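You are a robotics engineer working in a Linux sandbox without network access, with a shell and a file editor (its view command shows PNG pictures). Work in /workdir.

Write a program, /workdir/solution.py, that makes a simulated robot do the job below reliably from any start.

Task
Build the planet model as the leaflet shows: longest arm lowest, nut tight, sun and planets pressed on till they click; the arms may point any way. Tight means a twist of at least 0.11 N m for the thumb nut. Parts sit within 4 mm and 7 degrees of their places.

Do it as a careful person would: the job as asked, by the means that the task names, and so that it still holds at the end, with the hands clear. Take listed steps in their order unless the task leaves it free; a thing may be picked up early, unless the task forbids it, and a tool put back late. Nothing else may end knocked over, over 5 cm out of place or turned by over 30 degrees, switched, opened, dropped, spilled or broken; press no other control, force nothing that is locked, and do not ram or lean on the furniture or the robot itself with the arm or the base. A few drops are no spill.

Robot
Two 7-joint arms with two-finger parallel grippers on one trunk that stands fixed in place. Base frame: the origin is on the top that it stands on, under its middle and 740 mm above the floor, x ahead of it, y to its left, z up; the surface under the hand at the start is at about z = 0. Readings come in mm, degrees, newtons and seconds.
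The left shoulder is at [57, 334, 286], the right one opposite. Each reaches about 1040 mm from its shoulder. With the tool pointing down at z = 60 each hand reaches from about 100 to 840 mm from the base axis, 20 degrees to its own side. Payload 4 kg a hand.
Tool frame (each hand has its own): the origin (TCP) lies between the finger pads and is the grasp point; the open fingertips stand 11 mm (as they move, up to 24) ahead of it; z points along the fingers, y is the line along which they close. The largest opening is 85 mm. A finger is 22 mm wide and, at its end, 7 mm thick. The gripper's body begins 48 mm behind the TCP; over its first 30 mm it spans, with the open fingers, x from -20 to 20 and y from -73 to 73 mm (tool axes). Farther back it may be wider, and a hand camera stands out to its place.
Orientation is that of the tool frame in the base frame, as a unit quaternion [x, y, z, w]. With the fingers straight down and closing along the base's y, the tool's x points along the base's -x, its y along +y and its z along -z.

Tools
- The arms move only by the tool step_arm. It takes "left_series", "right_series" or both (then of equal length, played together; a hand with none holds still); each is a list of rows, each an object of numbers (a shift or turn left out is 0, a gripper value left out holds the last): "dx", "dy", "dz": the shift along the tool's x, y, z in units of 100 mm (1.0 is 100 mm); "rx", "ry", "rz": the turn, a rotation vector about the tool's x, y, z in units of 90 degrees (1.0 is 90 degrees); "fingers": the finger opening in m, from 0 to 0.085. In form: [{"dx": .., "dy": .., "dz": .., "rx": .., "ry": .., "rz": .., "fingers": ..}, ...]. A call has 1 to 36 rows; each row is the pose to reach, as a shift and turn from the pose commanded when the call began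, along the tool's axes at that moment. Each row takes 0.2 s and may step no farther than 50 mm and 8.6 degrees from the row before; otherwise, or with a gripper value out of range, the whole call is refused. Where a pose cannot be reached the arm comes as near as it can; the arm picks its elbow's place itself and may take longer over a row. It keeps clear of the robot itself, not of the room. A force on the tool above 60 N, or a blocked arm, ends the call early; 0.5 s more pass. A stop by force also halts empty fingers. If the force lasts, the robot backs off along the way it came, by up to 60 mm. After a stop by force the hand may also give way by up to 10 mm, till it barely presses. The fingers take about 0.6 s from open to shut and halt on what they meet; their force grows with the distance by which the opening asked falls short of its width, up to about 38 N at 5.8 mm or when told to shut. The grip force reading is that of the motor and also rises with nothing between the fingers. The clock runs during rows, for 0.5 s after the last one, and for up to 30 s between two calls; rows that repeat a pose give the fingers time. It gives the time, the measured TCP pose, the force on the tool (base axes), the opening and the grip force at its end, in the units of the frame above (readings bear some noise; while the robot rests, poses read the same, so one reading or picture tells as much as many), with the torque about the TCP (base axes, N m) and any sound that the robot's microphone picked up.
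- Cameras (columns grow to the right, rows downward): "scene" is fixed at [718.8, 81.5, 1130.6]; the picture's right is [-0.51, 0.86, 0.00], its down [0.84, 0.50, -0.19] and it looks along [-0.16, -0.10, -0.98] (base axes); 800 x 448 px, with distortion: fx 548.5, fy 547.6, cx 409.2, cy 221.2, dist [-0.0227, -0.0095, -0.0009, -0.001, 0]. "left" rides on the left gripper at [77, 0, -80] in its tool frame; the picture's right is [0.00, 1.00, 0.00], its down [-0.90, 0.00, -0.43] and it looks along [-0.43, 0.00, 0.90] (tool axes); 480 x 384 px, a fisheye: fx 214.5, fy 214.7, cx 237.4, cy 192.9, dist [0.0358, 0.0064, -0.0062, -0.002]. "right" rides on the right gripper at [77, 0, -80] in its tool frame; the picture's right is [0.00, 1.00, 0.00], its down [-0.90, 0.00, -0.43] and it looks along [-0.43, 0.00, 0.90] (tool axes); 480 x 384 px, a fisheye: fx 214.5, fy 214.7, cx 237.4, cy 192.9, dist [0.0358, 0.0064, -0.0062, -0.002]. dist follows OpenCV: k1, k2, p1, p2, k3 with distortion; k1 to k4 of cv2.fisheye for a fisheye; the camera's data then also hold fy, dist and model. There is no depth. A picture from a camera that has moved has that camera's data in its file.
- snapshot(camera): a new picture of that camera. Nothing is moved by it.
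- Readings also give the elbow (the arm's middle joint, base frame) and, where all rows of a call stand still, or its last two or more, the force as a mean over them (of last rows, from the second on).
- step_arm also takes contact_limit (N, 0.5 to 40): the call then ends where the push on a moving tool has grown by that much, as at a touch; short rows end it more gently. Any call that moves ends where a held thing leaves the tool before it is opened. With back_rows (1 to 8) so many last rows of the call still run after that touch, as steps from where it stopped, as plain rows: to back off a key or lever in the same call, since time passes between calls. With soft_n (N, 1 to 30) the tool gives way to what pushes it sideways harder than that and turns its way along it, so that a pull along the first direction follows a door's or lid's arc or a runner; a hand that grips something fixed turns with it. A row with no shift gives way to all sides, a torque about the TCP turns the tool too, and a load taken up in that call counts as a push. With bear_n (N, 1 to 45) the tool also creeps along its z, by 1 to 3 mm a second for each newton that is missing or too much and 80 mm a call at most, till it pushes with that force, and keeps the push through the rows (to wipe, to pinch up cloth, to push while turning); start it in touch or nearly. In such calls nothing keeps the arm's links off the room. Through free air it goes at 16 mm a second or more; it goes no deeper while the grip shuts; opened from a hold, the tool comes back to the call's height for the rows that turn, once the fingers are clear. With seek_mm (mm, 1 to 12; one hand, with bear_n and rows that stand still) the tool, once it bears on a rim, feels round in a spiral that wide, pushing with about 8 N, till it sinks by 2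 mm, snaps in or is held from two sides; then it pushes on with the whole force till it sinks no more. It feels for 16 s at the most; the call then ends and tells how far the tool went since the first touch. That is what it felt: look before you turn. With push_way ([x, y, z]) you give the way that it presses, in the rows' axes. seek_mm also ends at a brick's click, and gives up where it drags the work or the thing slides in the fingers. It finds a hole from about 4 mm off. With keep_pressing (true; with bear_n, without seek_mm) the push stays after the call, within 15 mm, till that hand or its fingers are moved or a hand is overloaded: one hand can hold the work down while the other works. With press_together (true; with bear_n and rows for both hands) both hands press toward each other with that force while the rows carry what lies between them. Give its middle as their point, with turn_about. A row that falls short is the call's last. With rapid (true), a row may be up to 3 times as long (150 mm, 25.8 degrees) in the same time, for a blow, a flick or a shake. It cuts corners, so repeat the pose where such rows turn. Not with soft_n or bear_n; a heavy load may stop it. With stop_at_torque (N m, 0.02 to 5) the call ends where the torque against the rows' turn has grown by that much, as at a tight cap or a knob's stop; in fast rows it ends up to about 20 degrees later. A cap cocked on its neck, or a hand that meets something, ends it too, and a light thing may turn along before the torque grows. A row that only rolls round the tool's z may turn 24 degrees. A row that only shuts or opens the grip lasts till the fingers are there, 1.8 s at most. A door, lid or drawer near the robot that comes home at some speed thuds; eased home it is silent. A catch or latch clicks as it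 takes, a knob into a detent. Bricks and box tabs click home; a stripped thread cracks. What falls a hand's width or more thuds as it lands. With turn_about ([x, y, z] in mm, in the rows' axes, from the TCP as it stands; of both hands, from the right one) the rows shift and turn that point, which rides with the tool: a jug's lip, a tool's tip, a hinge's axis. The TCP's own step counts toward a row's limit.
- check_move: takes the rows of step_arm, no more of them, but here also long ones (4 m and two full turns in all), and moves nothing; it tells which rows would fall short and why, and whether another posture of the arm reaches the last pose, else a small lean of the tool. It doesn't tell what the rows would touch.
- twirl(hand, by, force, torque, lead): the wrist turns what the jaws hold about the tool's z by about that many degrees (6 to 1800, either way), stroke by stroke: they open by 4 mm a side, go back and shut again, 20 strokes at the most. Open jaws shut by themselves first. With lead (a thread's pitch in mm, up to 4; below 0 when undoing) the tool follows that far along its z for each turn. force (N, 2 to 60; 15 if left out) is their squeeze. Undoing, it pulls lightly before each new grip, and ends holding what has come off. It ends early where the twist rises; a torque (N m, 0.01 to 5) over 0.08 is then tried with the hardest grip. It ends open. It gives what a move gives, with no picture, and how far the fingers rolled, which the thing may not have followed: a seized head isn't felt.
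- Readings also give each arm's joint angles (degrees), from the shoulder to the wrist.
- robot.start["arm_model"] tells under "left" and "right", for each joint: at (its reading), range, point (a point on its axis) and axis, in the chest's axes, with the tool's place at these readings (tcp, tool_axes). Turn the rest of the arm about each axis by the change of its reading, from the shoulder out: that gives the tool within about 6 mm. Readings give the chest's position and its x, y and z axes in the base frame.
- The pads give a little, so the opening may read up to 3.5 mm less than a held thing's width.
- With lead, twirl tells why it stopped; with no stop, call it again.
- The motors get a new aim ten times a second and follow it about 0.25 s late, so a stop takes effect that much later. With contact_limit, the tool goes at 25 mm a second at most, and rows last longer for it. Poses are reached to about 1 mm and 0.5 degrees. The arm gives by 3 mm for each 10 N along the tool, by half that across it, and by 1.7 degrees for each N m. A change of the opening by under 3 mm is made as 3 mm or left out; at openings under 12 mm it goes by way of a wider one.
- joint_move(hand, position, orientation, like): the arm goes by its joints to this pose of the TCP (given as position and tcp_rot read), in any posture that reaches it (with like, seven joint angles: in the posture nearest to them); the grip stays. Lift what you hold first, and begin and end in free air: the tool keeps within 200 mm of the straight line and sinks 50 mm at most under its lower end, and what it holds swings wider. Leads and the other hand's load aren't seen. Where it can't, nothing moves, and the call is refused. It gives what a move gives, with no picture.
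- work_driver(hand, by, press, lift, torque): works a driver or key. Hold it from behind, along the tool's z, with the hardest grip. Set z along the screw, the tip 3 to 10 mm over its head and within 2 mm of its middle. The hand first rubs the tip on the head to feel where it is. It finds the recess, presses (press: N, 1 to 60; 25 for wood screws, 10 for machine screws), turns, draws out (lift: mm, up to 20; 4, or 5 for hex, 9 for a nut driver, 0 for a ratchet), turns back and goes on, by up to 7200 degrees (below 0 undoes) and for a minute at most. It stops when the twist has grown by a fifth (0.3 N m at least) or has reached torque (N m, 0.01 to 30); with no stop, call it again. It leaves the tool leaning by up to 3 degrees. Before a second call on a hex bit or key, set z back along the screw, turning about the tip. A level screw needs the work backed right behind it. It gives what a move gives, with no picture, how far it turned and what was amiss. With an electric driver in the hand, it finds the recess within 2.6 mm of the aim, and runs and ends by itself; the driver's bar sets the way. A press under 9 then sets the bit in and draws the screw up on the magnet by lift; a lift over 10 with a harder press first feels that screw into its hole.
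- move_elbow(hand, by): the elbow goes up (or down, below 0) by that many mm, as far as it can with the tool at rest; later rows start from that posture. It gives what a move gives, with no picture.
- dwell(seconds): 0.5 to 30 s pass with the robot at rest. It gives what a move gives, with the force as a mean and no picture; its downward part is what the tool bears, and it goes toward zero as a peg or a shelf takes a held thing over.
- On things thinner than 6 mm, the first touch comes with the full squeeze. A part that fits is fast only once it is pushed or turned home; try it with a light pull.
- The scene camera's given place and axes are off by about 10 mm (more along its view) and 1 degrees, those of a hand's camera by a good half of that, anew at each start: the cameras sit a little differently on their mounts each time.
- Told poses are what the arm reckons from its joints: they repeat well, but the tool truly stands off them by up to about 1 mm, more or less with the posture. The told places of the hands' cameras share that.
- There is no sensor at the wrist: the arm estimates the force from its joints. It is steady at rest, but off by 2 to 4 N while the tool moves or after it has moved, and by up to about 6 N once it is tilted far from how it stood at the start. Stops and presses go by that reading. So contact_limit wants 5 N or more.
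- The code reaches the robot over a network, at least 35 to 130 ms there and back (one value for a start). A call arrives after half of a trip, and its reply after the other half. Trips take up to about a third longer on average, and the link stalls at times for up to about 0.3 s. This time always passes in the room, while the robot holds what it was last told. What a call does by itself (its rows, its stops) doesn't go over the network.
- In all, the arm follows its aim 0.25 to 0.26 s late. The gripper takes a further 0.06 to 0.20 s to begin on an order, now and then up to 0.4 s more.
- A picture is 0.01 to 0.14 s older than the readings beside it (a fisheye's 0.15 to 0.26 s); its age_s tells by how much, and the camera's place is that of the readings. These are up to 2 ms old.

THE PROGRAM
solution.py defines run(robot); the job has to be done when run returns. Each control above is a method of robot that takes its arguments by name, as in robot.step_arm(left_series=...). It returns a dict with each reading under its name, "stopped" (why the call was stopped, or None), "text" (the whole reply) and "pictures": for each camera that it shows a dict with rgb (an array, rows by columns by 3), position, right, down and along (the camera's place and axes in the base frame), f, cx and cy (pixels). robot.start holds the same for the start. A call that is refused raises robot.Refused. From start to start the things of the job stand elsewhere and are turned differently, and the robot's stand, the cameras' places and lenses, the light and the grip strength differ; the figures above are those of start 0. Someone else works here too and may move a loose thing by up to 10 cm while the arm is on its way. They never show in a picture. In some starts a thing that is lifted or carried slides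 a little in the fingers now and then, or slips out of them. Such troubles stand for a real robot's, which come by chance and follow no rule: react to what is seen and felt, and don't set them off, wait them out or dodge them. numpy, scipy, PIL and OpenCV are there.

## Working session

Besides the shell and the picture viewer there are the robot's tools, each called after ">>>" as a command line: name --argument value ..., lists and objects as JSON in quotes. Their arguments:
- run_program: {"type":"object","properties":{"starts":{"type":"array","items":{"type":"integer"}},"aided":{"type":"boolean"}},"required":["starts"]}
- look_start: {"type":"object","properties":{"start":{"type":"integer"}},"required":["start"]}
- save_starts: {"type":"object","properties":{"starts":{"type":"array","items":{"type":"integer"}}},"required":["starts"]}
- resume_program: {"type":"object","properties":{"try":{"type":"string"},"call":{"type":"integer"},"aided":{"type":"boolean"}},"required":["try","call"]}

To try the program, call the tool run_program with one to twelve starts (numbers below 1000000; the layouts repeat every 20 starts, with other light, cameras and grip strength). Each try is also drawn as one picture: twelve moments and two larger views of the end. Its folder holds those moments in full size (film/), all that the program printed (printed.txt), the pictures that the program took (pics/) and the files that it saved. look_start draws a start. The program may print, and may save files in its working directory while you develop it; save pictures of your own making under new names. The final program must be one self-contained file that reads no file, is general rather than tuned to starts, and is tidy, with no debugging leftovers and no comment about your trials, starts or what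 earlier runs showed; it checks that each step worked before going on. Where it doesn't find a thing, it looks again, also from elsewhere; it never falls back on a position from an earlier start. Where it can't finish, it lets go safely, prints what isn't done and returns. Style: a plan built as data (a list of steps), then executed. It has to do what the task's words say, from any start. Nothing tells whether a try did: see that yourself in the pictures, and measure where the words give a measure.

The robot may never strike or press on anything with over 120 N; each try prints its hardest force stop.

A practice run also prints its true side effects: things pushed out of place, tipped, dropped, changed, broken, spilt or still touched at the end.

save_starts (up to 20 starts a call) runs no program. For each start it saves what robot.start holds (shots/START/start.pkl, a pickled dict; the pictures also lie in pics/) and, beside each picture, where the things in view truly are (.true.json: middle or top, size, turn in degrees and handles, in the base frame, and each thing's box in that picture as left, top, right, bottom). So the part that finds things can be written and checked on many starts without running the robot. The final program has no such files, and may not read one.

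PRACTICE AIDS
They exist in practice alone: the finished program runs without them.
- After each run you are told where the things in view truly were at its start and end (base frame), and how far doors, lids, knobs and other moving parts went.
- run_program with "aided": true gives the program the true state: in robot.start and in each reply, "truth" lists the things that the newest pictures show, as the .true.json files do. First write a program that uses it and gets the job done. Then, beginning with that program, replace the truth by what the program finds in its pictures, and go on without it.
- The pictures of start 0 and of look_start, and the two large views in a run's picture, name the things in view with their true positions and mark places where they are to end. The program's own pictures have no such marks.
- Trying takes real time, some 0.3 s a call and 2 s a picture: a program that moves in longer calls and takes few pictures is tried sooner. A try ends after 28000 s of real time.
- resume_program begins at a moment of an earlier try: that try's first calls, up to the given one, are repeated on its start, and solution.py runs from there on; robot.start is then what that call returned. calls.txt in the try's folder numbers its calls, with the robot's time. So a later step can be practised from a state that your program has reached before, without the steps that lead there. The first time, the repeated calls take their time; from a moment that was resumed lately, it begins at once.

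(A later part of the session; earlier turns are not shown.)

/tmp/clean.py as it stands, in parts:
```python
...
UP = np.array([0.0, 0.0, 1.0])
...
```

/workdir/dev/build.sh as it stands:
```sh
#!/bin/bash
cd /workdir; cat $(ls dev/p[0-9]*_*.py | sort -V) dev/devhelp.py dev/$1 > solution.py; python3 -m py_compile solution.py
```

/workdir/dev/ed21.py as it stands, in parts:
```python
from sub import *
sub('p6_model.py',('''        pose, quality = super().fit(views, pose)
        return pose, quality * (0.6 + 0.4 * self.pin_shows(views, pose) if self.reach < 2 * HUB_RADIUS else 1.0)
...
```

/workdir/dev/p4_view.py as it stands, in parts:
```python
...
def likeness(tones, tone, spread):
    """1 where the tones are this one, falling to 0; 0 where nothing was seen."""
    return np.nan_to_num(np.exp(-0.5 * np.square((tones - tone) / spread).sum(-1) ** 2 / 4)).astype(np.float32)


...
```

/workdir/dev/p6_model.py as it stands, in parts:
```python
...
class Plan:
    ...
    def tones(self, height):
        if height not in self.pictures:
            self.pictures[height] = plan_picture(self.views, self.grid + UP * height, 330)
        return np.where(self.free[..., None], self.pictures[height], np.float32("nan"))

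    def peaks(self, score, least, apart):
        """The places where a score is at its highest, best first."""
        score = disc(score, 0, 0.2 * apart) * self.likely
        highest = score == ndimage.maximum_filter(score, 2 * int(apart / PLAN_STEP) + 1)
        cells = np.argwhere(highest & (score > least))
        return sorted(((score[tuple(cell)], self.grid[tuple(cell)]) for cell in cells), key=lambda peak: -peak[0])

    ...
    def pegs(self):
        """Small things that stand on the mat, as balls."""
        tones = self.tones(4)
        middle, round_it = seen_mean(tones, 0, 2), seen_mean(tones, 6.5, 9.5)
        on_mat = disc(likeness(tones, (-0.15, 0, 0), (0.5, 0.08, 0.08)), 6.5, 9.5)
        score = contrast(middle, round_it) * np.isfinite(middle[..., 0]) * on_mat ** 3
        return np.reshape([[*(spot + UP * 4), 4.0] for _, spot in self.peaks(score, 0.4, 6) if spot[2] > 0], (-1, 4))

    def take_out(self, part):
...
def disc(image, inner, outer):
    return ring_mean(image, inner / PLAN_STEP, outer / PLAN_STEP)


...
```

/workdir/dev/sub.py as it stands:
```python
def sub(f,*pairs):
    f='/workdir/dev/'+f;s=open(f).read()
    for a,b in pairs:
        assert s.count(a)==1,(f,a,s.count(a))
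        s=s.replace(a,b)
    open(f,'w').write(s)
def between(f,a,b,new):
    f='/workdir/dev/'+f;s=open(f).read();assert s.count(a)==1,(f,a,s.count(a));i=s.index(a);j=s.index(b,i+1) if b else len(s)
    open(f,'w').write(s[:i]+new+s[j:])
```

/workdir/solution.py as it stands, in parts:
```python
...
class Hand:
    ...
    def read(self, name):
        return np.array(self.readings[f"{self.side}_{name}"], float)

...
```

```bash
cd /workdir/dev; cat p1_geom.py p2_kin.py p3_parts.py
```

```text
"""Builds the planet model: eight arms (longest lowest), collar, thumb nut, the planets and the sun.

All is found with the hands' cameras. They are calibrated on the base's dial; parts are told by their colour in a
plan view and measured by fitting their outlines. PLAN, at the end, lists the steps. Each step looks or feels whether
it worked and raises Trouble if not; it is then begun anew from what is seen.
"""

import collections
import contextlib
import copy
import itertools
import math

import cv2
import numpy as np
from scipy import ndimage
from scipy.optimize import least_squares
from scipy.spatial.transform import Rotation

UP = np.array([0.0, 0.0, 1.0])
POINTING_DOWN = np.diag([1.0, -1.0, -1.0])


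class Trouble(Exception):
    """A step did not work out; the message says what was seen or felt."""


# ---------------------------------------------------------------- geometry (mm, degrees)

def norm(v):
    return float(np.linalg.norm(v))


def unit(v):
    v = np.asarray(v, float)
    return v / (np.linalg.norm(v, axis=-1, keepdims=True) + 1e-12)


def turn(rotvec):
    """Rotation matrix of a rotation vector."""
    x, y, z = rotvec
    size = math.sqrt(x * x + y * y + z * z)
    if size < 1e-9:
        return np.eye(3)
    k = np.array([[0, -z, y], [z, 0, -x], [-y, x, 0]]) / size
    return np.eye(3) + math.sin(math.radians(size)) * k + (1 - math.cos(math.radians(size))) * k @ k


def rotvec_of(R):
    return Rotation.from_matrix(R).as_rotvec(degrees=True)


def turned(a, b):
    """The angle between two orientations."""
    return math.degrees(math.acos(min(1.0, max(-1.0, (np.vdot(a, b) - 1) / 2))))


def angle_between(a, b):
    return math.degrees(math.atan2(norm(np.cross(a, b)), float(np.dot(a, b))))


def turn_onto(a, b):
    """The smallest rotation that takes direction a to direction b."""
    axis = np.cross(a, b)
    if norm(axis) < 1e-9:
        axis = across(a)[0]
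    return turn(unit(axis) * angle_between(a, b))


def across(axis):
    """Two unit vectors at right angles to an axis and to each other."""
    axis = unit(axis)
    u = unit(np.cross([0.0, 1.0, 0.0] if abs(axis[1]) < 0.9 else [1.0, 0.0, 0.0], axis))
    return u, np.cross(axis, u)


def all_directions(count):
    """Unit vectors that are spread evenly over the sphere."""
    number = np.arange(count) + 0.5
    height, angle = 1 - number / (count / 2), number * math.pi * (3 - math.sqrt(5))
    radius = np.sqrt(1 - height ** 2)
    return np.column_stack([radius * np.cos(angle), radius * np.sin(angle), height])


def wrap(angle):
    return (angle + 180.0) % 360.0 - 180.0


def heading(angle):
    return np.array([math.cos(math.radians(angle)), math.sin(math.radians(angle)), 0.0])


def bearing(v):
    return math.degrees(math.atan2(v[1], v[0]))


def at_height(p, z):
    return np.array([p[0], p[1], z], float)


def tool_axes(yaw, pitch=0.0, roll=0.0):
    """A tool pointing down with its camera towards yaw; pitch swings the fingers to the camera's side."""
    return turn(UP * yaw) @ POINTING_DOWN @ turn([roll, 0, 0]) @ turn([0, pitch, 0])


def yaw_of(R):
    """Where the tool's camera would face if the tool were set pointing down."""
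    return bearing((turn_onto(R[:, 2], -UP) @ R)[:, 0])


class Pose:
    """A frame: its origin p and its axes R."""

    def __init__(self, p, R=None):
        self.p = np.array(p, float)
        self.R = np.eye(3) if R is None else np.array(R, float)

    def __matmul__(self, other):
        return Pose(self.p + self.R @ other.p, self.R @ other.R)

    def inverse(self):
        return Pose(-self.R.T @ self.p, self.R.T)

    def to_world(self, points):
        return np.asarray(points, float) @ self.R.T + self.p

    def to_local(self, points):
        return (np.asarray(points, float) - self.p) @ self.R

    def shifted(self, by):
        return Pose(self.p + by, self.R)


def backed(pose, by):
    """A tool's pose, drawn back along its fingers."""
    return pose.shifted(-by * pose.R[:, 2])


# ---------------------------------------------------------------- the robot's arms

UPPER_ARM, FOREARM = 421.0, 314.5
ELBOW_SWING = 2.6  # mm that the elbow may swing out for each degree that the tool turns


class Linkage:
    """One arm's joints, for telling beforehand what it reaches with its elbow up."""

    def __init__(self, start, side):
        model = start["arm_model"][side]
        chest = Pose(start["chest position"], np.array(start["chest axes"]).T)
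        self.zero = np.array(model["at"], float)
        self.limits = np.array(model["range"], float)
        self.limits[4:6] = (-120, 120), (6, self.limits[5, 1])  # the wrist is never to flip over
        self.points = chest.to_world(model["point"])
        self.axes = unit(np.array(model["axis"]) @ chest.R.T)
        u, _, vt = np.linalg.svd(chest.R @ np.array(model["tool_axes"]).T)
        self.tool = Pose(chest.to_world(model["tcp"]), u @ vt)
        self.column = at_height(self.points[0], 0.0)
        self.hand_length = (self.tool.p - self.points[5]) @ self.tool.R[:, 2]

    def forward(self, q):
        """The tool's pose, and each joint's point and axis."""
        R, t = np.eye(3), np.zeros(3)
        points, axes = np.empty((7, 3)), np.empty((7, 3))
        for i in range(7):
            points[i], axes[i] = R @ self.points[i] + t, R @ self.axes[i]
            R = R @ turn(self.axes[i] * (q[i] - self.zero[i]))
            t = points[i] - R @ self.points[i]
        return Pose(t, R) @ self.tool, points, axes

    def middle_line(self, q):
        """Points along the arm from above the shoulder on; the last five are past the wrist, the camera among them."""
        tool, joints, _ = self.forward(q)
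        return np.concatenate([np.linspace(joints[1], joints[3], 5)[2:], np.linspace(joints[3], joints[5], 6),
                               np.linspace(joints[5], tool.p, 5)[1:], [tool.to_world([50, 0, -130])]])

    def slack(self, q):
        """How many degrees are left to the nearest joint limit; a nearly straight elbow counts as one."""
        return min((q - self.limits[:, 0]).min(), (self.limits[:, 1] - q).min(), (q[3] - 12.0) / 2)

    def solve(self, pose):
        """The joint angles of the elbow-up posture for a pose, or None where the arm is too short or too long."""
        wrist = backed(pose, self.hand_length).p
        aim = wrist - at_height(self.column, self.points[1][2])
        for _ in range(3):
            span = norm(aim)
            if not 180.0 < span < UPPER_ARM + FOREARM:
                return None
            raised, inner = (math.degrees(math.acos((UPPER_ARM ** 2 + b ** 2 - c ** 2) / (2 * UPPER_ARM * b)))
                             for b, c in ((span, FOREARM), (FOREARM, span)))
            q = np.array([self.axes[0][2] * bearing(aim), angle_between(UP, aim) - raised, 0, 180 - inner, 0, 0, 0])
            straight, _, axes = self.forward(q)
            aim += wrist - backed(straight, self.hand_length).p
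        hinge = np.cross(straight.R[:, 2], pose.R[:, 2])
        q[4] = math.degrees(math.atan2(axes[4] @ np.cross(axes[5], hinge), axes[5] @ hinge))
        q[5] = angle_between(straight.R[:, 2], pose.R[:, 2])
        q[6] = rotvec_of(turn(-axes[5] * q[5]) @ turn(-axes[4] * q[4]) @ pose.R @ straight.R.T) @ axes[6]
        return q


class Hand:
    """Moves one hand along straight lines and keeps its newest readings."""

    def __init__(self, robot, side, readings):
        self.robot, self.side, self.readings, self.offset = robot, side, readings, np.zeros(3)
        self.links, self.aim, self.sounds = Linkage(robot.start, side), self.pose, ""
        self.tool_from_camera, self.mount_error, self.mat_tone = None, np.zeros(6), np.array([4.55, -0.07, 0.02])

    def read(self, name):
        return np.array(self.readings[f"{self.side}_{name}"], float)

    @property
    def pose(self):
        return Pose(self.read("position") + self.offset, Rotation.from_quat(self.read("tcp_rot")).as_matrix())

    @property
    def gap(self):
        return float(self.read("finger_gap"))

    def call(self, control, **arguments):
        try:
            reply = getattr(self.robot, control)(**arguments)
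        except self.robot.Refused as refusal:
            raise Trouble(f"{control} was refused: {refusal}") from refusal
        self.readings.update({name: value for name, value in reply.items() if name in self.readings})
        self.sounds += f" {reply.get('heard', '')}"
        if "hand" in arguments:
            self.aim = self.pose
        return reply

    def play(self, poses, gap=None, **options):
        """Rows count from the pose last commanded; the aim, our reckoning of it, is drawn towards the readings."""
        rows = []
        for pose in poses:
            numbers = np.r_[self.aim.to_local(pose.p) / 100, rotvec_of(self.aim.R.T @ pose.R) / 90].round(6)
            rows.append(dict(zip(("dx", "dy", "dz", "rx", "ry", "rz"), map(float, numbers))))
            if gap is not None:
                rows[-1]["fingers"] = float(np.clip(gap, 0, 85)) / 1000
        reply = self.call("step_arm", **{f"{self.side}_series": rows}, **options)
        last, now = poses[-1], self.pose
        if reply["stopped"] or "bear_n" in options or norm(now.p - last.p) > 1.5:
            self.aim = now
        else:
            self.aim = Pose(last.p + 0.35 * (now.p - last.p), turn(0.35 * rotvec_of(now.R @ last.R.T)) @ last.R)
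        return reply

    def between(self, a, b, stride):
        """Poses from a to b: straight if that is short and needs hardly a turn, else as the joints turn evenly."""
        shift, spin = b.p - a.p, rotvec_of(b.R @ a.R.T)
        ends = [None] if norm(shift[:2]) < 165 and norm(spin) < 10 else [self.links.solve(a), self.links.solve(b)]

        def poses(count):
            if any(q is None for q in ends):
                return [Pose(a.p + t * shift, turn(t * spin) @ a.R) for t in np.linspace(0, 1, count + 1)]
            return [self.links.forward(q)[0] for q in np.linspace(*ends, count + 1)]

        longest = max(max(norm(y.p - x.p) / stride, turned(x.R, y.R) / 7.6) for x, y in itertools.pairwise(poses(8)))
        return poses(max(1, math.ceil(8 * longest)))[1:-1] + [b]

    def path(self, goals):
        poses = []
        for goal in goals:
            poses += self.between(poses[-1] if poses else self.pose, goal, 45.0)
        return poses

    def elbow_drift(self):
        """How far the elbow has swung away from its highest place."""
        q = self.links.solve(self.pose)
        return 0.0 if q is None else norm(self.read("elbow") - self.links.forward(q)[1][3])

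    def move(self, *goals, gap=None, leeway=None):
        """Go through the goals in free air. Turns swing the elbow out; it is raised before that exceeds the leeway."""
        poses = self.path(goals)
        while poses:
            count = math.ceil(len(poses) / math.ceil(len(poses) / 36))
            if leeway is not None:
                swing = ELBOW_SWING * np.cumsum([turned(a.R, b.R) for a, b in zip([self.pose] + poses, poses[:count])])
                if self.elbow_drift() > max(leeway - swing[-1], 35):
                    self.call("move_elbow", hand=self.side, by=200)
                count = max(min(count, 3), np.searchsorted(swing, leeway - self.elbow_drift(), "right"))
            reply, end = self.play(poses[:count], gap), poses[count - 1]
            if not reply["stopped"] and norm(self.pose.p - end.p) > 3:
                reply = self.play(self.path([end, end]), gap)
            if reply["stopped"] or norm(self.pose.p - end.p) > 6:
                raise Trouble(f"the {self.side} hand did not get there: {reply['stopped'] or 'out of reach'}")
            poses = poses[count:]
        if leeway is not None and self.elbow_drift() > leeway + 60:
            self.call("move_elbow", hand=self.side, by=200)

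    def settle(self, goal, within=0.5):
        """Go to a pose exactly. The joints stick in small steps, so a miss is mended by coming in anew."""
        self.move(goal)
        for _ in range(3):
            if norm((self.pose.p - goal.p) * (1, 1, 0.5)) > within:
                self.move(backed(goal, 4), goal)

    def swing_to(self, goal):
        """Go by the joints into the elbow-up posture of a pose."""
        q = self.links.solve(goal)
        if q is None:
            raise Trouble(f"the {self.side} hand does not reach {goal.p.round()}")
        self.call("joint_move", hand=self.side, position=(goal.p - self.offset).tolist(),
                  orientation=Rotation.from_matrix(goal.R).as_quat().tolist(), like=q.tolist())

    def straighten(self):
        """Go back into the elbow-up posture if the wrist has flipped over."""
        q = self.links.solve(self.pose)
        if q is not None and self.links.slack(q) > 0 and self.read("joint angles")[5] < 0:
            self.swing_to(self.pose)

    def look(self):
        self.call("dwell", seconds=0.5)
        return View(self, self.call("snapshot", camera=self.side)["pictures"][self.side])

    def fingers(self, gap, rows=1):
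        return self.play([self.aim] * rows, gap)

    def feel(self, goal, limit, stride=4.0):
        """Go slowly towards a pose until something pushes back."""
        return self.play(self.between(self.aim, goal, max(stride, norm(goal.p - self.aim.p) / 34)), contact_limit=limit)

    def bear_down(self, force, **options):
        return self.play([self.aim] * 4, bear_n=force, push_way=(-UP @ self.aim.R).tolist(), **options)

    def ease_off(self):
        """Rise till the tool no longer bears down on anything."""
        for _ in range(8):
            force = self.read("ft_force")[2]
            if force > 3.5:
                self.play([self.aim.shifted(UP * 0.35 * (force - 1))] * 2)
                self.aim = self.pose

    def relax_at(self, goal):
        """Close in on a pose by the readings; after a press the pose last commanded is not known well."""
        for attempt in range(5):
            self.aim = self.pose
            if not attempt or norm(goal.p - self.aim.p) > 0.7:
                self.feel(goal, 20, 1.5)


# ---------------------------------------------------------------- the gripper's shape, in tool axes

def tip_reach(gap):
    """How far the fingertips stand ahead of the TCP at this opening."""
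    return math.sqrt(57.4 ** 2 - (gap / 2 - 5.5) ** 2) - 33.4


def gripper_boxes(gap):
    """Rows of (x0, y0, z0, x1, y1, z1); the first four are the pads. Two gaps give all that the fingers sweep."""
    tip, inner, outer = tip_reach(np.min(gap)), np.min(gap) / 2, np.max(gap) / 2
    finger = [(-11, inner, tip - 5, 11, outer + 7, tip), (-11, inner, tip - 37, 11, outer + 13, tip - 5),
              (-19, inner, -35, 19, outer + 33, tip - 37), (-20, 14, -90, 20, 65 + 0.28 * outer, -35)]
    both = [box for x0, y0, z0, x1, y1, z1 in finger for box in ((x0, y0, z0, x1, y1, z1), (x0, -y1, z0, x1, -y0, z1))]
    body = [(-20, -20, -90, 20, 20, -48), (-38, -42, -180, 38, 42, -88), (-55, -25, -121, -29, 25, -84),
            (37, -10, -123, 62, 10, -102), (59, -22, -115, 97, 22, -83), (37, -55, -178, 85, 55, -130),
            (-46, -46, -355, 46, 46, -180)]
    return np.array(both + body, float)


def box_points(boxes):
    """The corners and the middles of the edges and faces of each box."""
    share = np.array(list(itertools.product((0, 0.5, 1), repeat=3)))
    return boxes[:, None, :3] + share * (boxes[:, None, 3:] - boxes[:, None, :3])


def box_distance(points, low, high):
    outside = np.maximum(low - points, points - high)
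    return np.linalg.norm(np.maximum(outside, 0), axis=-1) + np.minimum(outside.max(-1), 0)


# ---------------------------------------------------------------- outlines: (points, directions along the edge)

def circle(middle, axis, radius, count=48):
    u, v = across(axis)
    angles = np.linspace(0, 2 * np.pi, count, endpoint=False)[:, None]
    return middle + radius * (np.cos(angles) * u + np.sin(angles) * v), np.cos(angles) * v - np.sin(angles) * u


def arc(middle, axis, radius, towards, span, count):
    v = unit(np.cross(axis, towards))
    u = np.cross(v, unit(axis))
    angles = np.radians(np.linspace(-span, span, count))[:, None]
    return middle + radius * (np.cos(angles) * u + np.sin(angles) * v), np.cos(angles) * v - np.sin(angles) * u


def line(a, b, count):
    a, b = np.asarray(a, float), np.asarray(b, float)
    return a + ((np.arange(count) + 0.5) / count)[:, None] * (b - a), np.tile(unit(b - a), (count, 1))


def joined(*outlines):
    return tuple(np.concatenate(column) for column in zip(*outlines))


def sphere_outline(middle, radius, eye, count=40):
    distance = norm(eye - middle)
    shrink = radius / distance
    return circle(middle + (eye - middle) * shrink ** 2, eye - middle, radius * math.sqrt(1 - shrink ** 2), count)


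def rod_outline(a, b, radius, eye, count):
    side = radius * unit(np.cross(np.subtract(b, a), eye - np.asarray(a, float)))
    return joined(line(a + side, b + side, count), line(a - side, b - side, count))


def drum_outline(radius, half_height, hole, eye):
    """A short cylinder about z with a hole: the face that is seen and the near edge of the other, or its side."""
    face, off = UP * math.copysign(half_height, eye[2]), math.hypot(eye[0], eye[1])
    near = [arc(end, UP, radius, eye, 0.85 * math.degrees(math.acos(radius / off)), 16)
            for end in (-face, face) if off > 1.5 * radius]
    sides = [rod_outline(face, -face, radius, eye, 8)] if abs(eye[2]) < off else []
    if abs(eye[2]) < 0.35 * off:
        return joined(*near, *sides)
    return joined(circle(face, UP, radius), circle(face, UP, hole, 20), *near[:1], *sides)
```

```bash
cd /workdir/dev; cat > ed28.py <<'EOF'
from sub import *
sub('p6_model.py',
('''        """Small things that stand on the mat, as balls."""
''','''        """Small things that stand on the mat, as balls; close beside a part, only their wooden colour tells them."""
'''),
('''        return np.reshape([[*(spot + UP * 4), 4.0] for _, spot in self.peaks(score, 0.4, 6) if spot[2] > 0], (-1, 4))
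''','''        tones = self.tones(6)
        seen = disc(np.isfinite(tones[..., 0]).astype(np.float32), 6.5, 9.5)
        on_mat = disc(likeness(tones, (-0.15, 0, 0), (0.6, 0.08, 0.08)), 6.5, 9.5) / np.maximum(seen, 0.45)
        wooden = disc(likeness(tones, (-0.15, 0.25, -0.25), (0.6, 0.13, 0.16)), 0, 2) * on_mat ** 3
        spots = [spot for _, spot in self.peaks(np.maximum(score, 0.93 * wooden), 0.4, 6) if spot[2] > 0]
        return np.reshape([[*(spot + UP * 4), 4.0] for spot in spots], (-1, 4))
'''))
EOF
python3 ed28.py; awk 'length>120' p[0-9]*_*.py; ./build.sh e0.py; cat dry.py | head -80; cat p4_view.py p5_room.py
```

```text
# dry run of the planner with a kinematic fake robot: python3 dry.py seeds... (seed%20 = layout; seed>=20 adds random moves and tilts)
exec(open('/workdir/dev/off.py').read())
import inspect,io
ST=pickle.load(open('/workdir/dev/states.pkl','rb'));VERB=os.environ.get('V')
W={}
def note(*a):
    W['notes'].append(f"[{W['step']}] "+' '.join(map(str,a)))
    if VERB: _p('%.0f'%W['r'].t,*a)
_p=print
def print(*a): note(*a)
def dbg(*a):
    if VERB: _p('%.0f'%W['r'].t,'   ',*a)
def caller(*names):
    f=sys._getframe(1)
    while f:
        if f.f_code.co_name in names: return f
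        f=f.f_back
FAC=np.array([0,39,55,121,153])
def settle(part,pose,up=False):
    ax=pose.R[:,2];t=angle_between(ax,UP);fl=float(W['b'].room.floor_height(pose.p,4*up))
    if isinstance(part,Arm): return Pose(at_height(pose.p,fl+4.55),turn(UP*bearing(pose.R[:,0])))
    if isinstance(part,RingedBall): n=0 if t<25 else 35 if t<90 else 145
    elif isinstance(part,Ball): n=FAC[np.abs(FAC-t).argmin()]
    else: n=0 if t<50 else 180 if t>130 else 90
    h=part.radius if isinstance(part,Ring) and n==90 else part.half_height
    return Pose(at_height(pose.p,fl+h),turn(unit(np.cross(UP,ax)+1e-9)*(n-t))@pose.R)
class Fake:
    class Refused(Exception): pass
    def __init__(s,n):
        s.start=pickle.load(open(f'/workdir/shots/{n}/start.pkl','rb'));s.t=0;s.q={};s.gap={};s.L={};s.held={};s.cmd={}
        for x in('left','right'): s.q[x]=np.array(s.start[x+'_joint angles'],float);s.gap[x]=85;s.L[x]=Linkage(s.start,x);s.cmd[x]=s.L[x].forward(s.q[x])[0]
    def reply(s,**k):
        r=dict(stopped=None,t=s.t)
        for x in s.q:
            P=s.cmd[x];r.update({x+'_position':P.p,x+'_tcp_rot':Rotation.from_matrix(P.R).as_quat(),x+'_finger_gap':s.gap[x],x+'_ft_force':np.zeros(3),x+'_joint angles':s.q[x],x+'_elbow':s.L[x].forward(s.q[x])[1][3]})
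        r.update(k);return r
    def track(s,x,pose):
        q=s.q[x].copy();L=s.L[x]
        for _ in range(8):
            now,pts,ax=L.forward(q);miss=np.r_[pose.p-now.p,np.radians(rotvec_of(pose.R@now.R.T))*300]
            if norm(miss)<0.5: break
            J=np.hstack([np.cross(ax,now.p-pts),ax*300]).T
            q=np.clip(q+np.degrees(J.T@np.linalg.solve(J@J.T+30*np.eye(6),miss)),[-175,-126,-175,2,-175,-117,-175],[175,126,175,145,175,117,175])
        s.q[x]=q;s.cmd[x]=pose;b=W['b'];M=W['min']
        def low(k,v):
            if v<M.get(k,(1e9,))[0]: M[k]=(round(v),W['step']+(str(pose.p.round())+str(q.round())+x[0] if k in os.environ.get('K','') else ''))
        low('j6',q[5]);low('miss',-norm(miss));low('wall',b.room.wall_distance(L.middle_line(q)[:-5]).min())
        if not caller('inspect_socket'): low('arms',np.linalg.norm(s.L['left'].middle_line(s.q['left'])[:,None]-s.L['right'].middle_line(s.q['right']),axis=-1).min())
    def step_arm(s,left_series=None,right_series=None,**o):
        x='left' if left_series else 'right';rows=left_series or right_series;P0=prev=s.cmd[x];s.t+=0.6+0.2*len(rows);out={}
        assert len(rows)<=36
        for r in rows:
            P=P0@Pose(np.array([r['dx'],r['dy'],r['dz']])*100,turn(np.array([r['rx'],r['ry'],r['rz']])*90))
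            if norm(P.p-prev.p)>50 or turned(P.R,prev.R)>8.6: raise s.Refused('row too long')
            s.track(x,P);prev=P
        b=W['b'];T=W['T']
        if 'contact_limit' in o:
            f=caller('thread_on','seat','push','pick','set_down','holding_post');up={'thread_on':2.5,'seat':8 if o['contact_limit']==6 else 0,'push':12}.get(f and f.f_code.co_name)
            if up: s.track(x,s.cmd[x].shifted(UP*up));out['stopped']='touch'
        if 'bear_n' in o:
            ball=caller('press_till_click','seat').f_locals['ball']
            if o['bear_n']>=W['need'].setdefault(ball.name,W['rng'].uniform(10,26)): out['heard']='snap'
        if 'fingers' in rows[-1]:
            g=rows[-1]['fingers']*1000;s.gap[x]=g
            if g==0 and caller('pick'):
                v=caller('pick').f_locals;part=v['part'];s.gap[x]=v['width'];s.held[x]=part,s.cmd[x].inverse()@T[part.name];W['picks'][part.name]=W['picks'].get(part.name,0)+1
                dbg('pick',part.name,x,'cost %.0f'%v['grasp'].cost,'at',T[part.name].p.round(),'tilt %.0f lean %.0f w%.0f'%(angle_between(T[part.name].R[:,2],UP),angle_between(s.cmd[x].R[:,2],-UP),v['width']))
            elif x in s.held:
                part,grip=s.held.pop(x);P=s.cmd[x]@grip;T[part.name]=settle(part,P) if caller('set_down') else P
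        return s.reply(**out)
    def dwell(s,seconds): s.t+=seconds;return s.reply()
    def move_elbow(s,hand,by):
        q=s.L[hand].solve(s.cmd[hand]);s.t+=1.5
        if q is not None: s.q[hand]=q
        return s.reply()
    def joint_move(s,hand,position,orientation,like): s.q[hand]=np.array(like);s.cmd[hand]=Pose(position,Rotation.from_quat(orientation).as_matrix());s.t+=4;return s.reply()
    def twirl(s,hand,**k): s.t+=200;s.gap[hand]=36;return s.reply(**{'stopped':'rose to the torque','fingers rolled':10})
class FV:
    def __init__(s,h): s.hand=h;s.tool=h.pose;s.eye=s.tool.to_world([77,0,-80])
    def without(s,b): return s


# ---------------------------------------------------------------- pictures

def tone_of(rgb):
    """Log brightness, redness and blueness; shade changes only the first."""
    logs = np.log(rgb + 6.0)
    return np.stack([logs.mean(-1), logs[..., 0] - logs[..., 1], logs[..., 2] - logs[..., 1]], -1)


def whole_numbers(values):
    return np.round(values).astype(int).tolist()


def sample(image, pixels, outside=0):
    flat = np.clip(pixels, -9, 9999).reshape(-1, pixels.shape[-2], 2).astype(np.float32)
    values = cv2.remap(image, flat, None, cv2.INTER_LINEAR, borderValue=(outside,) * 3)
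    return values.reshape(pixels.shape[:-1] + image.shape[2:])


class View:
    """A picture of a hand's camera, with the gripper and the lens's dark corners blanked out."""

    thin_lines = False

    def __init__(self, hand, picture):
        u, _, vt = np.linalg.svd(np.column_stack([picture["right"], picture["down"], picture["along"]]))
        self.hand, self.gap, self.told = hand, hand.gap, Pose(picture["position"], u @ vt)
        hand.tool_from_camera = hand.tool_from_camera or self.told.inverse() @ hand.pose
        self.focal, self.middle = np.array([picture["f"], picture["fy"]]), np.array([picture["cx"], picture["cy"]])
        self.bend = np.r_[picture["dist"][::-1], 1.0]
        self.rgb = np.ascontiguousarray(picture["rgb"], np.uint8)
        self.shown = np.zeros(self.rgb.shape[:2], np.uint8)
        cv2.circle(self.shown, whole_numbers(self.middle), int(1.08 * self.focal[0]), 255, -1)
        for box in box_points(gripper_boxes(hand.gap)[:9]):
            corners = self.project(self.tool.to_world(box)).round().astype(np.int32)
            cv2.fillConvexPoly(self.shown, cv2.convexHull(corners), 0)

    @property
    def tool(self):
        return self.told.shifted(self.hand.offset) @ self.hand.tool_from_camera

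    def camera(self, mount_error=None):
        error = self.hand.mount_error if mount_error is None else mount_error
        return self.told.shifted(self.hand.offset) @ Pose(error[:3], turn(error[3:]))

    @property
    def eye(self):
        return self.camera().p

    def project(self, points, mount_error=None):
        q = self.camera(mount_error).to_local(points)
        off = np.hypot(q[..., 0], q[..., 1]) + 1e-9
        angle = np.minimum(np.arctan2(off, q[..., 2]), 1.5)
        return q[..., :2] * (angle * np.polyval(self.bend, angle ** 2) / off)[..., None] * self.focal + self.middle

    def colours(self, pixels):
        """NaN where they are blanked out."""
        return np.where(sample(self.shown, pixels)[..., None] == 255, sample(self.rgb, pixels), np.float32("nan"))

    def tones(self, points):
        """The tone seen at each point against that of the board's mat."""
        return tone_of(self.colours(self.project(points))) - self.hand.mat_tone

    def variant(self, **changes):
        twin = copy.copy(self)
        vars(twin).update(changes)
        return twin

    def without(self, balls):
        """The view with what these balls (x, y, z, radius) cover blanked out."""
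        shown, local = self.shown.copy(), self.camera().to_local(balls[:, :3])
        balls, local = balls[local[:, 2] > 10], local[local[:, 2] > 10]
        radii = 1.1 * self.focal[0] * balls[:, 3] / np.linalg.norm(local, axis=1) + 1
        for pixel, radius in zip(whole_numbers(self.project(balls[:, :3])), whole_numbers(radii)):
            cv2.circle(shown, pixel, radius, 0, -1)
        return self.variant(shown=shown)

    def uncovered(self):
        return self.variant(shown=np.full_like(self.shown, 255))

    def trace(self, points, directions, reach):
        """For each point of an outline the clearest edge (or thin light line) within reach pixels across it."""
        pixels = self.project(points)
        along = unit(self.project(points + 0.1 * directions) - pixels)
        normals = np.stack([-along[:, 1], along[:, 0]], -1)
        steps = np.arange(-reach - 2, reach + 2.01, 0.25)
        strips = pixels[:, None] + steps[:, None] * normals[:, None]
        colours = sum(self.colours(strips + shift * along[:, None]) for shift in (-0.8, 0, 0.8)) / 3
        slope = ndimage.gaussian_filter1d(colours, 2.4, axis=1, order=2 if self.thin_lines else 1, truncate=3)
        strength = -16 * slope[..., :2].sum(-1) if self.thin_lines else 4 * np.linalg.norm(slope, axis=-1)
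        strength = np.nan_to_num(strength)[:, 7:-7]
        before, peak, after = strength[:, :-2], strength[:, 1:-1], strength[:, 2:]
        merit = peak * ((peak > before) & (peak >= after) & (before * after > 0)) / (1 + (steps[8:-8] / reach) ** 2)
        rows, best = np.arange(len(points)), merit.argmax(1)
        a, b, c = before[rows, best], peak[rows, best], after[rows, best]
        offset = steps[8:-8][best] + 0.25 * np.clip((a - c) / (2 * (a - 2 * b + c) - 1e-6), -1, 1)
        weight = np.clip((merit[rows, best] - 2.5) / 10, 0, 1)
        hidden = np.isnan(colours[:, len(steps) // 2, 0])
        return pixels + offset[:, None] * normals, normals, np.where(hidden, np.nan, weight)


def fit_outline(views, outline, guess, spread, reaches=(5, 3, 2)):
    """Adjust the numbers that outline(numbers, view) depends on till it lies on the edges in all views.

    Returns them and the share of the visible outline that met an edge."""
    numbers = guess = np.array(guess, float)

    def misses(trial):
        return np.concatenate([((view.project(outline(trial, view)[0]) - pixels) * normals).sum(1)
                               for view, (pixels, normals, _) in zip(views, traces)])

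    for reach in reaches:
        traces = [view.trace(*outline(numbers, view), reach) for view in views]
        weight = np.concatenate([trace[2] for trace in traces])
        visible, weight = ~np.isnan(weight), np.nan_to_num(weight)
        for softness in (0.5 * reach, 0.3 * reach, 0.2 * reach):
            miss = misses(numbers)
            J = np.column_stack([(misses(numbers + 0.02 * step) - miss) / 0.02 for step in np.eye(len(guess))])
            trust = weight / (1 + (miss / softness) ** 2)
            prior = 1 / np.square(spread) * np.ones(len(guess))
            numbers = numbers - np.linalg.solve(J.T @ (J * trust[:, None]) + np.diag(prior),
                                                J.T @ (trust * miss) + prior * (numbers - guess))
    met = np.sqrt(weight) / (1 + (misses(numbers) / 0.9) ** 4)
    return numbers, met.sum() / max(visible.sum(), 0.4 * len(visible))


def fit_pose(views, outline, pose, spread, reaches=(5, 3, 2), axes=np.eye(3)):
    """Shift and turn a pose along these axes till its outline fits; outline(eye) is in the pose's own frame.

    A seventh spread tells by how many per cent the outline may seem too large or too small."""
    shapes = {view: outline(pose.to_local(view.eye)) for view in views}

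    def moved(numbers):
        return Pose(pose.p + axes @ numbers[:3], turn(axes @ numbers[3:6]) @ pose.R)

    def placed(numbers, view):
        trial = moved(numbers)
        return trial.to_world(shapes[view][0] * (1 + numbers[6:].sum() / 100)), shapes[view][1] @ trial.R.T

    numbers, quality = fit_outline(views, placed, np.zeros(len(spread)), spread, reaches)
    return moved(numbers), quality


def best_views(views, point, count):
    """The views that show a point most steeply and from nearest."""
    around = circle(point, UP, 10, 8)[0]
    merit = [unit(view.eye - point)[2] ** 4 / norm(view.eye - point) * np.isfinite(view.tones(around)).mean() ** 2
             for view in views]
    return [views[i] for i in np.argsort(merit)[::-1][:count] if merit[i] >= 0.15 * max(merit)]


def plan_grid(frame, low, high, step, z):
    """Points of a level grid in a frame; the first index runs along its x."""
    x, y = np.meshgrid(np.arange(low[0], high[0], step), np.arange(low[1], high[1], step), indexing="ij")
    return frame.to_world(np.stack([x, y, np.full_like(x, z, float)], -1))


def plan_picture(views, grid, reach=450.0):
    """The tones on a level grid, mostly from the views that look down on it steeply and from near by."""
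    tones, weights = np.zeros(grid.shape, np.float32), np.zeros(grid.shape[:2], np.float32)
    for view in views:
        near = np.abs(grid[..., :2] - view.eye[:2]).max(-1) < reach
        window = np.ix_(near.any(1), near.any(0))
        if near.any():
            seen, sight = view.tones(grid[window]), view.eye - grid[window]
            weight = (unit(sight)[..., 2] ** 10 / np.square(sight).sum(-1)) * np.isfinite(seen[..., 0])
            tones[window] += np.nan_to_num(seen) * weight[..., None]
            weights[window] += weight
    return tones / np.where(weights > 0, weights, np.nan)[..., None]


def likeness(tones, tone, spread):
    """1 where the tones are this one, falling to 0; 0 where nothing was seen."""
    return np.nan_to_num(np.exp(-0.5 * np.square((tones - tone) / spread).sum(-1) ** 2 / 4)).astype(np.float32)


def ring_mean(image, inner, outer):
    """The mean over a ring (radii in pixels) about each pixel."""
    span = np.arange(-math.ceil(outer), math.ceil(outer) + 1)
    radius = np.hypot(span[:, None], span)
    hole = np.clip(inner + 0.5 - radius, 0, 1) if inner else 0
    kernel = (np.clip(outer + 0.5 - radius, 0, 1) - hole).astype(np.float32)
    return cv2.filter2D(image, -1, kernel / kernel.sum(), borderType=cv2.BORDER_CONSTANT)


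# ---------------------------------------------------------------- the room: table, board, leaflet

WOOD, WOOD_SPREAD = (0.1, 0.25, -0.31), (0.35, 0.06, 0.08)
BOARD_TOP, BOARD_RIM = 8.0, 7.0
LEAFLET_WIDTH, LEAFLET_LENGTH, LEAFLET_LEAN = 430.0, 305.0, 30.0
DIAL_RADIUS, DIAL_TOP, DIAL_RINGS = 85.0, 25.8, (57.4, 78.2)
FIRST_SEAT, POST_TOP, PIN_TOP = 28.0, 140.0, 116.0


def find_dial(views):
    """The middle of the dial, which is darker and bluer than the mat and has a brass boss; or None."""
    best, middle = 0.45, None
    for view in views:
        grid = plan_grid(Pose(at_height(view.eye, 0)), (-650, -650), (650, 650), 4, DIAL_TOP)
        tones = view.tones(grid)
        seen = (~np.isnan(tones)).astype(np.float32)
        boss, face, mat = (ring_mean(np.nan_to_num(tones), *ring) / np.maximum(ring_mean(seen, *ring), 0.3)
                           for ring in ((0, 6), (8, 20), (24, 29)))
        score = np.clip([(face - mat)[..., 2] / 0.25, (mat - face)[..., 0] / 0.25, (mat - boss)[..., 2] / 0.75], 0, 1.2)
        score = score.prod(0) ** (1 / 2) * unit(view.eye - grid)[..., 2] ** 0.5 * ring_mean(seen, 0, 20)[..., 0]
        if score.max() > best:
            best, middle = score.max(), grid.reshape(-1, 3)[score.argmax()]
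    return middle if middle is None else at_height(middle, 0)


def find_dial_again(views, middle):
    """The place near a former middle where a disc of the dial's size covers the most dark blue and the least mat."""
    grid = plan_grid(Pose(middle), (-270, -270), (270, 270), 3, DIAL_TOP)
    tones = plan_picture(views, grid)
    blue = likeness(tones, (-0.45, 0.01, 0.18), (0.3, 0.06, 0.06)) - likeness(tones, (0, 0, 0), (0.3, 0.06, 0.05))
    return at_height(grid.reshape(-1, 3)[ring_mean(blue, 0, DIAL_RADIUS / 3).argmax()], 0)


def balance_colours(hand, views, dial):
    """Take the mat round the dial as the measure for a camera's brightness and colour cast."""
    ring = joined(*(circle(dial + UP * BOARD_TOP, UP, radius, 90) for radius in (105, 115, 125)))[0]
    tones = np.concatenate([view.tones(ring) for view in views])
    if np.isfinite(tones[:, 0]).sum() > 60:
        hand.mat_tone = hand.mat_tone + np.nanmedian(tones, 0)


def dial_rings(middle):
    return joined(*(circle(middle + UP * DIAL_TOP, UP, radius, 72) for radius in DIAL_RINGS))


def fit_dial(views, middle, rise=0.01):
    """The dial's middle from its two gold rings, and how well they fit."""
    views = [view.variant(thin_lines=True) for view in views]
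    return fit_outline(views, lambda p, view: dial_rings(p), middle, (20, 20, rise), (5, 4, 3, 2))


def find_pad(views, side):
    """Where the root of the light strip on a pad's side is, and the pixel at which it is seen."""
    view = views[0]
    root = Pose(view.tool.to_world([11, side * (view.gap / 2 + 3.9), tip_reach(view.gap) - 38.0]), view.tool.R)
    grid = plan_grid(root @ Pose((0, 0, 0), [[0, 0, 1], [1, 0, 0], [0, 1, 0]]), (-14, -12), (14, 32), 0.1, 0)
    light = sample(np.min([view.rgb for view in views], 0).mean(-1, dtype=np.float32), view.project(grid))
    across_strip, along_strip = np.gradient(cv2.GaussianBlur(light, (0, 0), 3))
    long_edges = cv2.blur(across_strip, (180, 1), anchor=(0, 0))
    both_edges = np.roll(long_edges, 26, 0).clip(0) * np.roll(-long_edges, -26, 0).clip(0)
    score = both_edges * cv2.blur(along_strip, (1, 36)).clip(0)
    score[:40] = score[-40:] = score[:, 240:] = 0
    return root.p, view.project(grid.reshape(-1, 3)[score.argmax()])


def sight_dial(view):
    """Where the middle of the dial's face lies in a camera's own axes, or None."""
    rough = find_dial([view])
    if rough is None:
        return None
    fits = [fit_dial([view], rough + UP * height, rise=20) for height in (0, -12, 12, -24, 24)]
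    middle, quality = max(fits, key=lambda fit: fit[1])
    return view.camera().to_local(middle + UP * DIAL_TOP) if quality > 0.75 else None


def fit_mount(hand, views):
    """Find how a camera sits on its mount and how far the hand is off its told height, so that the views of
    the dial and of the pads all agree. Returns the dial's middle."""
    def disagreement(numbers, sightings, pads):
        mount, middle = numbers[:6], numbers[6:]
        dial = [view.camera(mount).to_world(local) - middle - UP * DIAL_TOP for view, local in sightings]
        pixels = [views[0].project(root, mount) - pixel for root, pixel in pads]
        return np.r_[np.ravel(np.divide(dial, (0.35, 0.35, 0.8))), np.ravel(pixels) / 0.25,
                     mount / (5, 5, 9, 0.6, 0.6, 0.6), middle[2] / 1.5]

    numbers, dial_seen = np.zeros(9), []
    for sides in ((), (1, -1), (1, -1)):
        if len(dial_seen) < len(views):
            dial_seen = [(view, local) for view, local in zip(views, map(sight_dial, views)) if local is not None]
        if not dial_seen or (sides and len(dial_seen) < 3):
            raise Trouble(f"the {hand.side} camera does not see the dial well enough")
        pads_seen = [find_pad(views, side) for side in sides]
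        numbers = least_squares(disagreement, numbers, loss="soft_l1", f_scale=2, args=(dial_seen, pads_seen)).x
        hand.mount_error = numbers[:6]
    hand.offset, hand.aim = hand.offset - UP * numbers[8], hand.aim.shifted(-UP * numbers[8])
    return at_height(numbers[6:], 0)


class Room:
    """The fixed things. The bench frame lies under the board's middle, x away from the robot, y along the board."""

    def __init__(self, views, dial, columns):
        self.columns = np.array(columns)
        self.find_board(views, dial)
        grid = plan_grid(self.bench, (-600, -900), (400, 900), 2.5, 0.0)
        self.find_table(self.bench.to_local(grid), likeness(plan_picture(views, grid), WOOD, WOOD_SPREAD))
        self.find_leaflet(views)

    def find_board(self, views, dial):
        """The rectangle round the stretch of mat that touches the dial."""
        grid = plan_grid(Pose(dial), (-650, -650), (650, 650), 2.5, BOARD_TOP)
        like_mat = likeness(plan_picture(views, grid), (0, 0, 0), (0.3, 0.06, 0.06))
        mat = (cv2.blur(like_mat, (3, 3)) > 0.5).astype(np.uint8)
        _, labels = cv2.connectedComponents(cv2.morphologyEx(mat, cv2.MORPH_OPEN, np.ones((5, 5), np.uint8)))
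        near = np.linalg.norm(grid - dial, axis=-1) < DIAL_RADIUS + 45
        touching = np.bincount(labels[near & (labels > 0)])
        if not touching.any():
            raise Trouble("the board is not to be seen")
        points = grid[np.isin(labels, np.flatnonzero(touching > 0.1 * touching.max()))][:, :2]
        middle, size, angle = cv2.minAreaRect(points.astype(np.float32))
        front = heading(angle + (90 if size[0] > size[1] else 0))
        self.bench = Pose(at_height(middle, 0), turn(UP * bearing(front * np.sign(front[:2] @ middle))))
        self.board = np.array([min(size) / 2 + BOARD_RIM + 1, max(size) / 2 + BOARD_RIM + 1, BOARD_TOP])

    def find_table(self, grid, wood):
        """How far the wooden top was seen to go; walls may stand beyond its ends."""
        wooden = cv2.morphologyEx((wood > 0.5).astype(np.uint8), cv2.MORPH_OPEN, np.ones((9, 9), np.uint8))
        _, labels = cv2.connectedComponents(wooden)
        beside = (np.abs(grid[..., :2]) < self.board[:2] + 30).all(-1) & (labels > 0)
        points = grid[np.isin(labels, labels[beside])][:, :2]
        self.table = np.array([np.minimum(points.min(0, initial=0), -self.board[:2]),
                               np.maximum(points.max(0, initial=0), self.board[:2])])
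        columns = self.bench.to_local(self.columns)[:, 1]
        self.walls = min(self.table[0, 1], columns.min() - 200), max(self.table[1, 1], columns.max() + 100)

    def find_leaflet(self, views):
        """The leaflet's lower edge: a straight stretch of paper of its width, with wood before and beside it."""
        best, width = -np.inf, int(LEAFLET_WIDTH / 2.5)
        for angle in np.arange(-12, 12.1, 1.5):
            frame = self.bench @ Pose((-self.board[0], 0, 0), turn(UP * angle))
            grid = plan_grid(frame, (-220, -520), (30, 520), 2.5, 0.0)
            tones = plan_picture(views, grid)
            paper = likeness(tones, (0.1, 0.06, -0.05), (0.6, 0.08, 0.09)) - likeness(tones, WOOD, WOOD_SPREAD)
            inside, longer = cv2.blur(paper, (width, 5)), cv2.blur(paper, (width + 40, 5))
            beside = (longer * (width + 40) - inside * width) / 40
            score = (inside - 0.4 * beside)[:-5] - inside[5:]
            if score.max() > best:
                row, column = np.unravel_index(score.argmax(), score.shape)
                best, self.leaflet = score.max(), Pose(grid[row + 3, column], frame.R @ turn([0, -LEAFLET_LEAN, 0]))

    def leaflet_filling(self):
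        spots = itertools.product(np.arange(-LEAFLET_WIDTH / 2 + 6, LEAFLET_WIDTH / 2, 11),
                                  np.arange(6, LEAFLET_LENGTH, 11))
        points = self.leaflet.to_world([(0, y, z) for y, z in spots])
        return np.column_stack([points, np.full(len(points), 8.0)])

    def floor_height(self, points, margin=0.0):
        return BOARD_TOP * (np.abs(self.bench.to_local(points)[..., :2]) < self.board[:2] + margin).all(-1)

    def floor_distance(self, points):
        return np.minimum(points[..., 2], box_distance(self.bench.to_local(points), -self.board, self.board))

    def wall_distance(self, points):
        """The distance to the leaflet, the walls and the robot's own columns."""
        along = self.bench.to_local(points)[..., 1]
        sheet = box_distance(self.leaflet.to_local(points), np.array([-250, -LEAFLET_WIDTH / 2, -40]),
                             np.array([0, LEAFLET_WIDTH / 2, LEAFLET_LENGTH]))
        column = np.linalg.norm(points[..., None, :2] - self.columns[:, :2], axis=-1).min(-1) - 62
        return np.minimum.reduce([sheet, along - self.walls[0], self.walls[1] - along,
                                  np.maximum(column, points[..., 2] - 350)])
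```

```bash
cd /workdir/dev; (OMP_NUM_THREADS=1 timeout 560 python3 dry.py 0 1 2 3 4 5 6 7 8 9 > /tmp/dryA.txt 2>&1 &) ; OMP_NUM_THREADS=1 timeout 560 python3 dry.py 10 11 12 13 14 15 16 17 18 19 > /tmp/dryB.txt 2>&1; sleep 5; cat /tmp/dryA.txt /tmp/dryB.txt | cut -c1-330
```

```text
0 OK t1464 cpu30 {} j6=16(stock) miss=0(end) wall=87(Earth) arms=131(Uranus)
1 OK t1678 cpu56 {'Uranus arm': 2, 'Mercury': 4} j6=15(stock) miss=0(end) wall=57(stock) arms=131(Uranus)
2 OK t1751 cpu65 {'Venus': 4, 'Uranus': 3} j6=16(Venus arm) miss=0(end) wall=87(Venus) arms=131(Uranus)
3 OK t1647 cpu45 {'Mercury': 4} j6=13(Uranus arm) miss=0(end) wall=86(Neptune) arms=131(Uranus)
4 OK t1476 cpu34 {} j6=15(stock) miss=0(end) wall=79(Earth arm) arms=129(Neptune)
5 OK t1514 cpu39 {} j6=14(stock) miss=0(end) wall=74(stock) arms=131(Uranus)
6 OK t1561 cpu40 {'Uranus arm': 2} j6=15(stock) miss=0(end) wall=46(stock) arms=131(Uranus)
7 OK t1478 cpu41 {'Uranus arm': 2} j6=16(stock) miss=0(end) wall=55(stock) arms=131(Uranus)
8 OK t1524 cpu36 {'Earth': 3} j6=16(stock) miss=0(end) wall=87(Mercury) arms=131(Uranus)
9 OK t1810 cpu85 {'Uranus arm': 2, 'Mercury': 4, 'Uranus': 3} j6=16(Mercury) miss=0(end) wall=56(stock) arms=131(Uranus)
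10 OK t1492 cpu49 {'Venus': 3} j6=15(Venus arm) miss=0(end) wall=86(Venus) arms=129(Uranus)
11 OK t1399 cpu32 {} j6=16(stock) miss=0(end) wall=71(Venus arm) arms=131(Uranus)
12 OK t1377 cpu33 {} j6=11(Uranus arm) miss=0(end) wall=70(Venus arm) arms=129(Neptune)
13 OK t1461 cpu36 {'sun': 3} j6=13(Uranus arm) miss=0(end) wall=86(Uranus arm) arms=131(Uranus)
14 OK t2069 cpu112 {'Mercury': 4, 'Venus': 4, 'Earth': 4} j6=16(stock) miss=0(end) wall=56(stock) arms=131(Uranus)
15 OK t1665 cpu74 {'Uranus': 4} j6=13(Uranus arm) miss=0(end) wall=81(Saturn) arms=128(Uranus)
16 OK t1722 cpu68 {'nut': 2, 'Jupiter': 4} j6=16(stock) miss=0(end) wall=56(Jupiter) arms=131(Neptune)
17 OK t1403 cpu34 {} j6=16(stock) miss=0(end) wall=73(Mars) arms=131(Uranus)
18 OK t1889 cpu63 {'collar': 2, 'Mercury': 3, 'Venus': 3, 'sun': 4} j6=16(stock) miss=0(end) wall=64(Saturn) arms=131(Uranus)
19 OK t1575 cpu38 {'sun': 4} j6=11(Neptune arm) miss=0(end) wall=87(nut) arms=129(Neptune)
```

```bash
cd /workdir/dev; ./build.sh e0.py; cp ../solution.py old/solution_045.py; python3 -c "import ast;ast.parse(open('../solution.py').read())"; df -h /workdir | tail -1
```

```text
/dev/vda        252G   13G   69G  15% /
```

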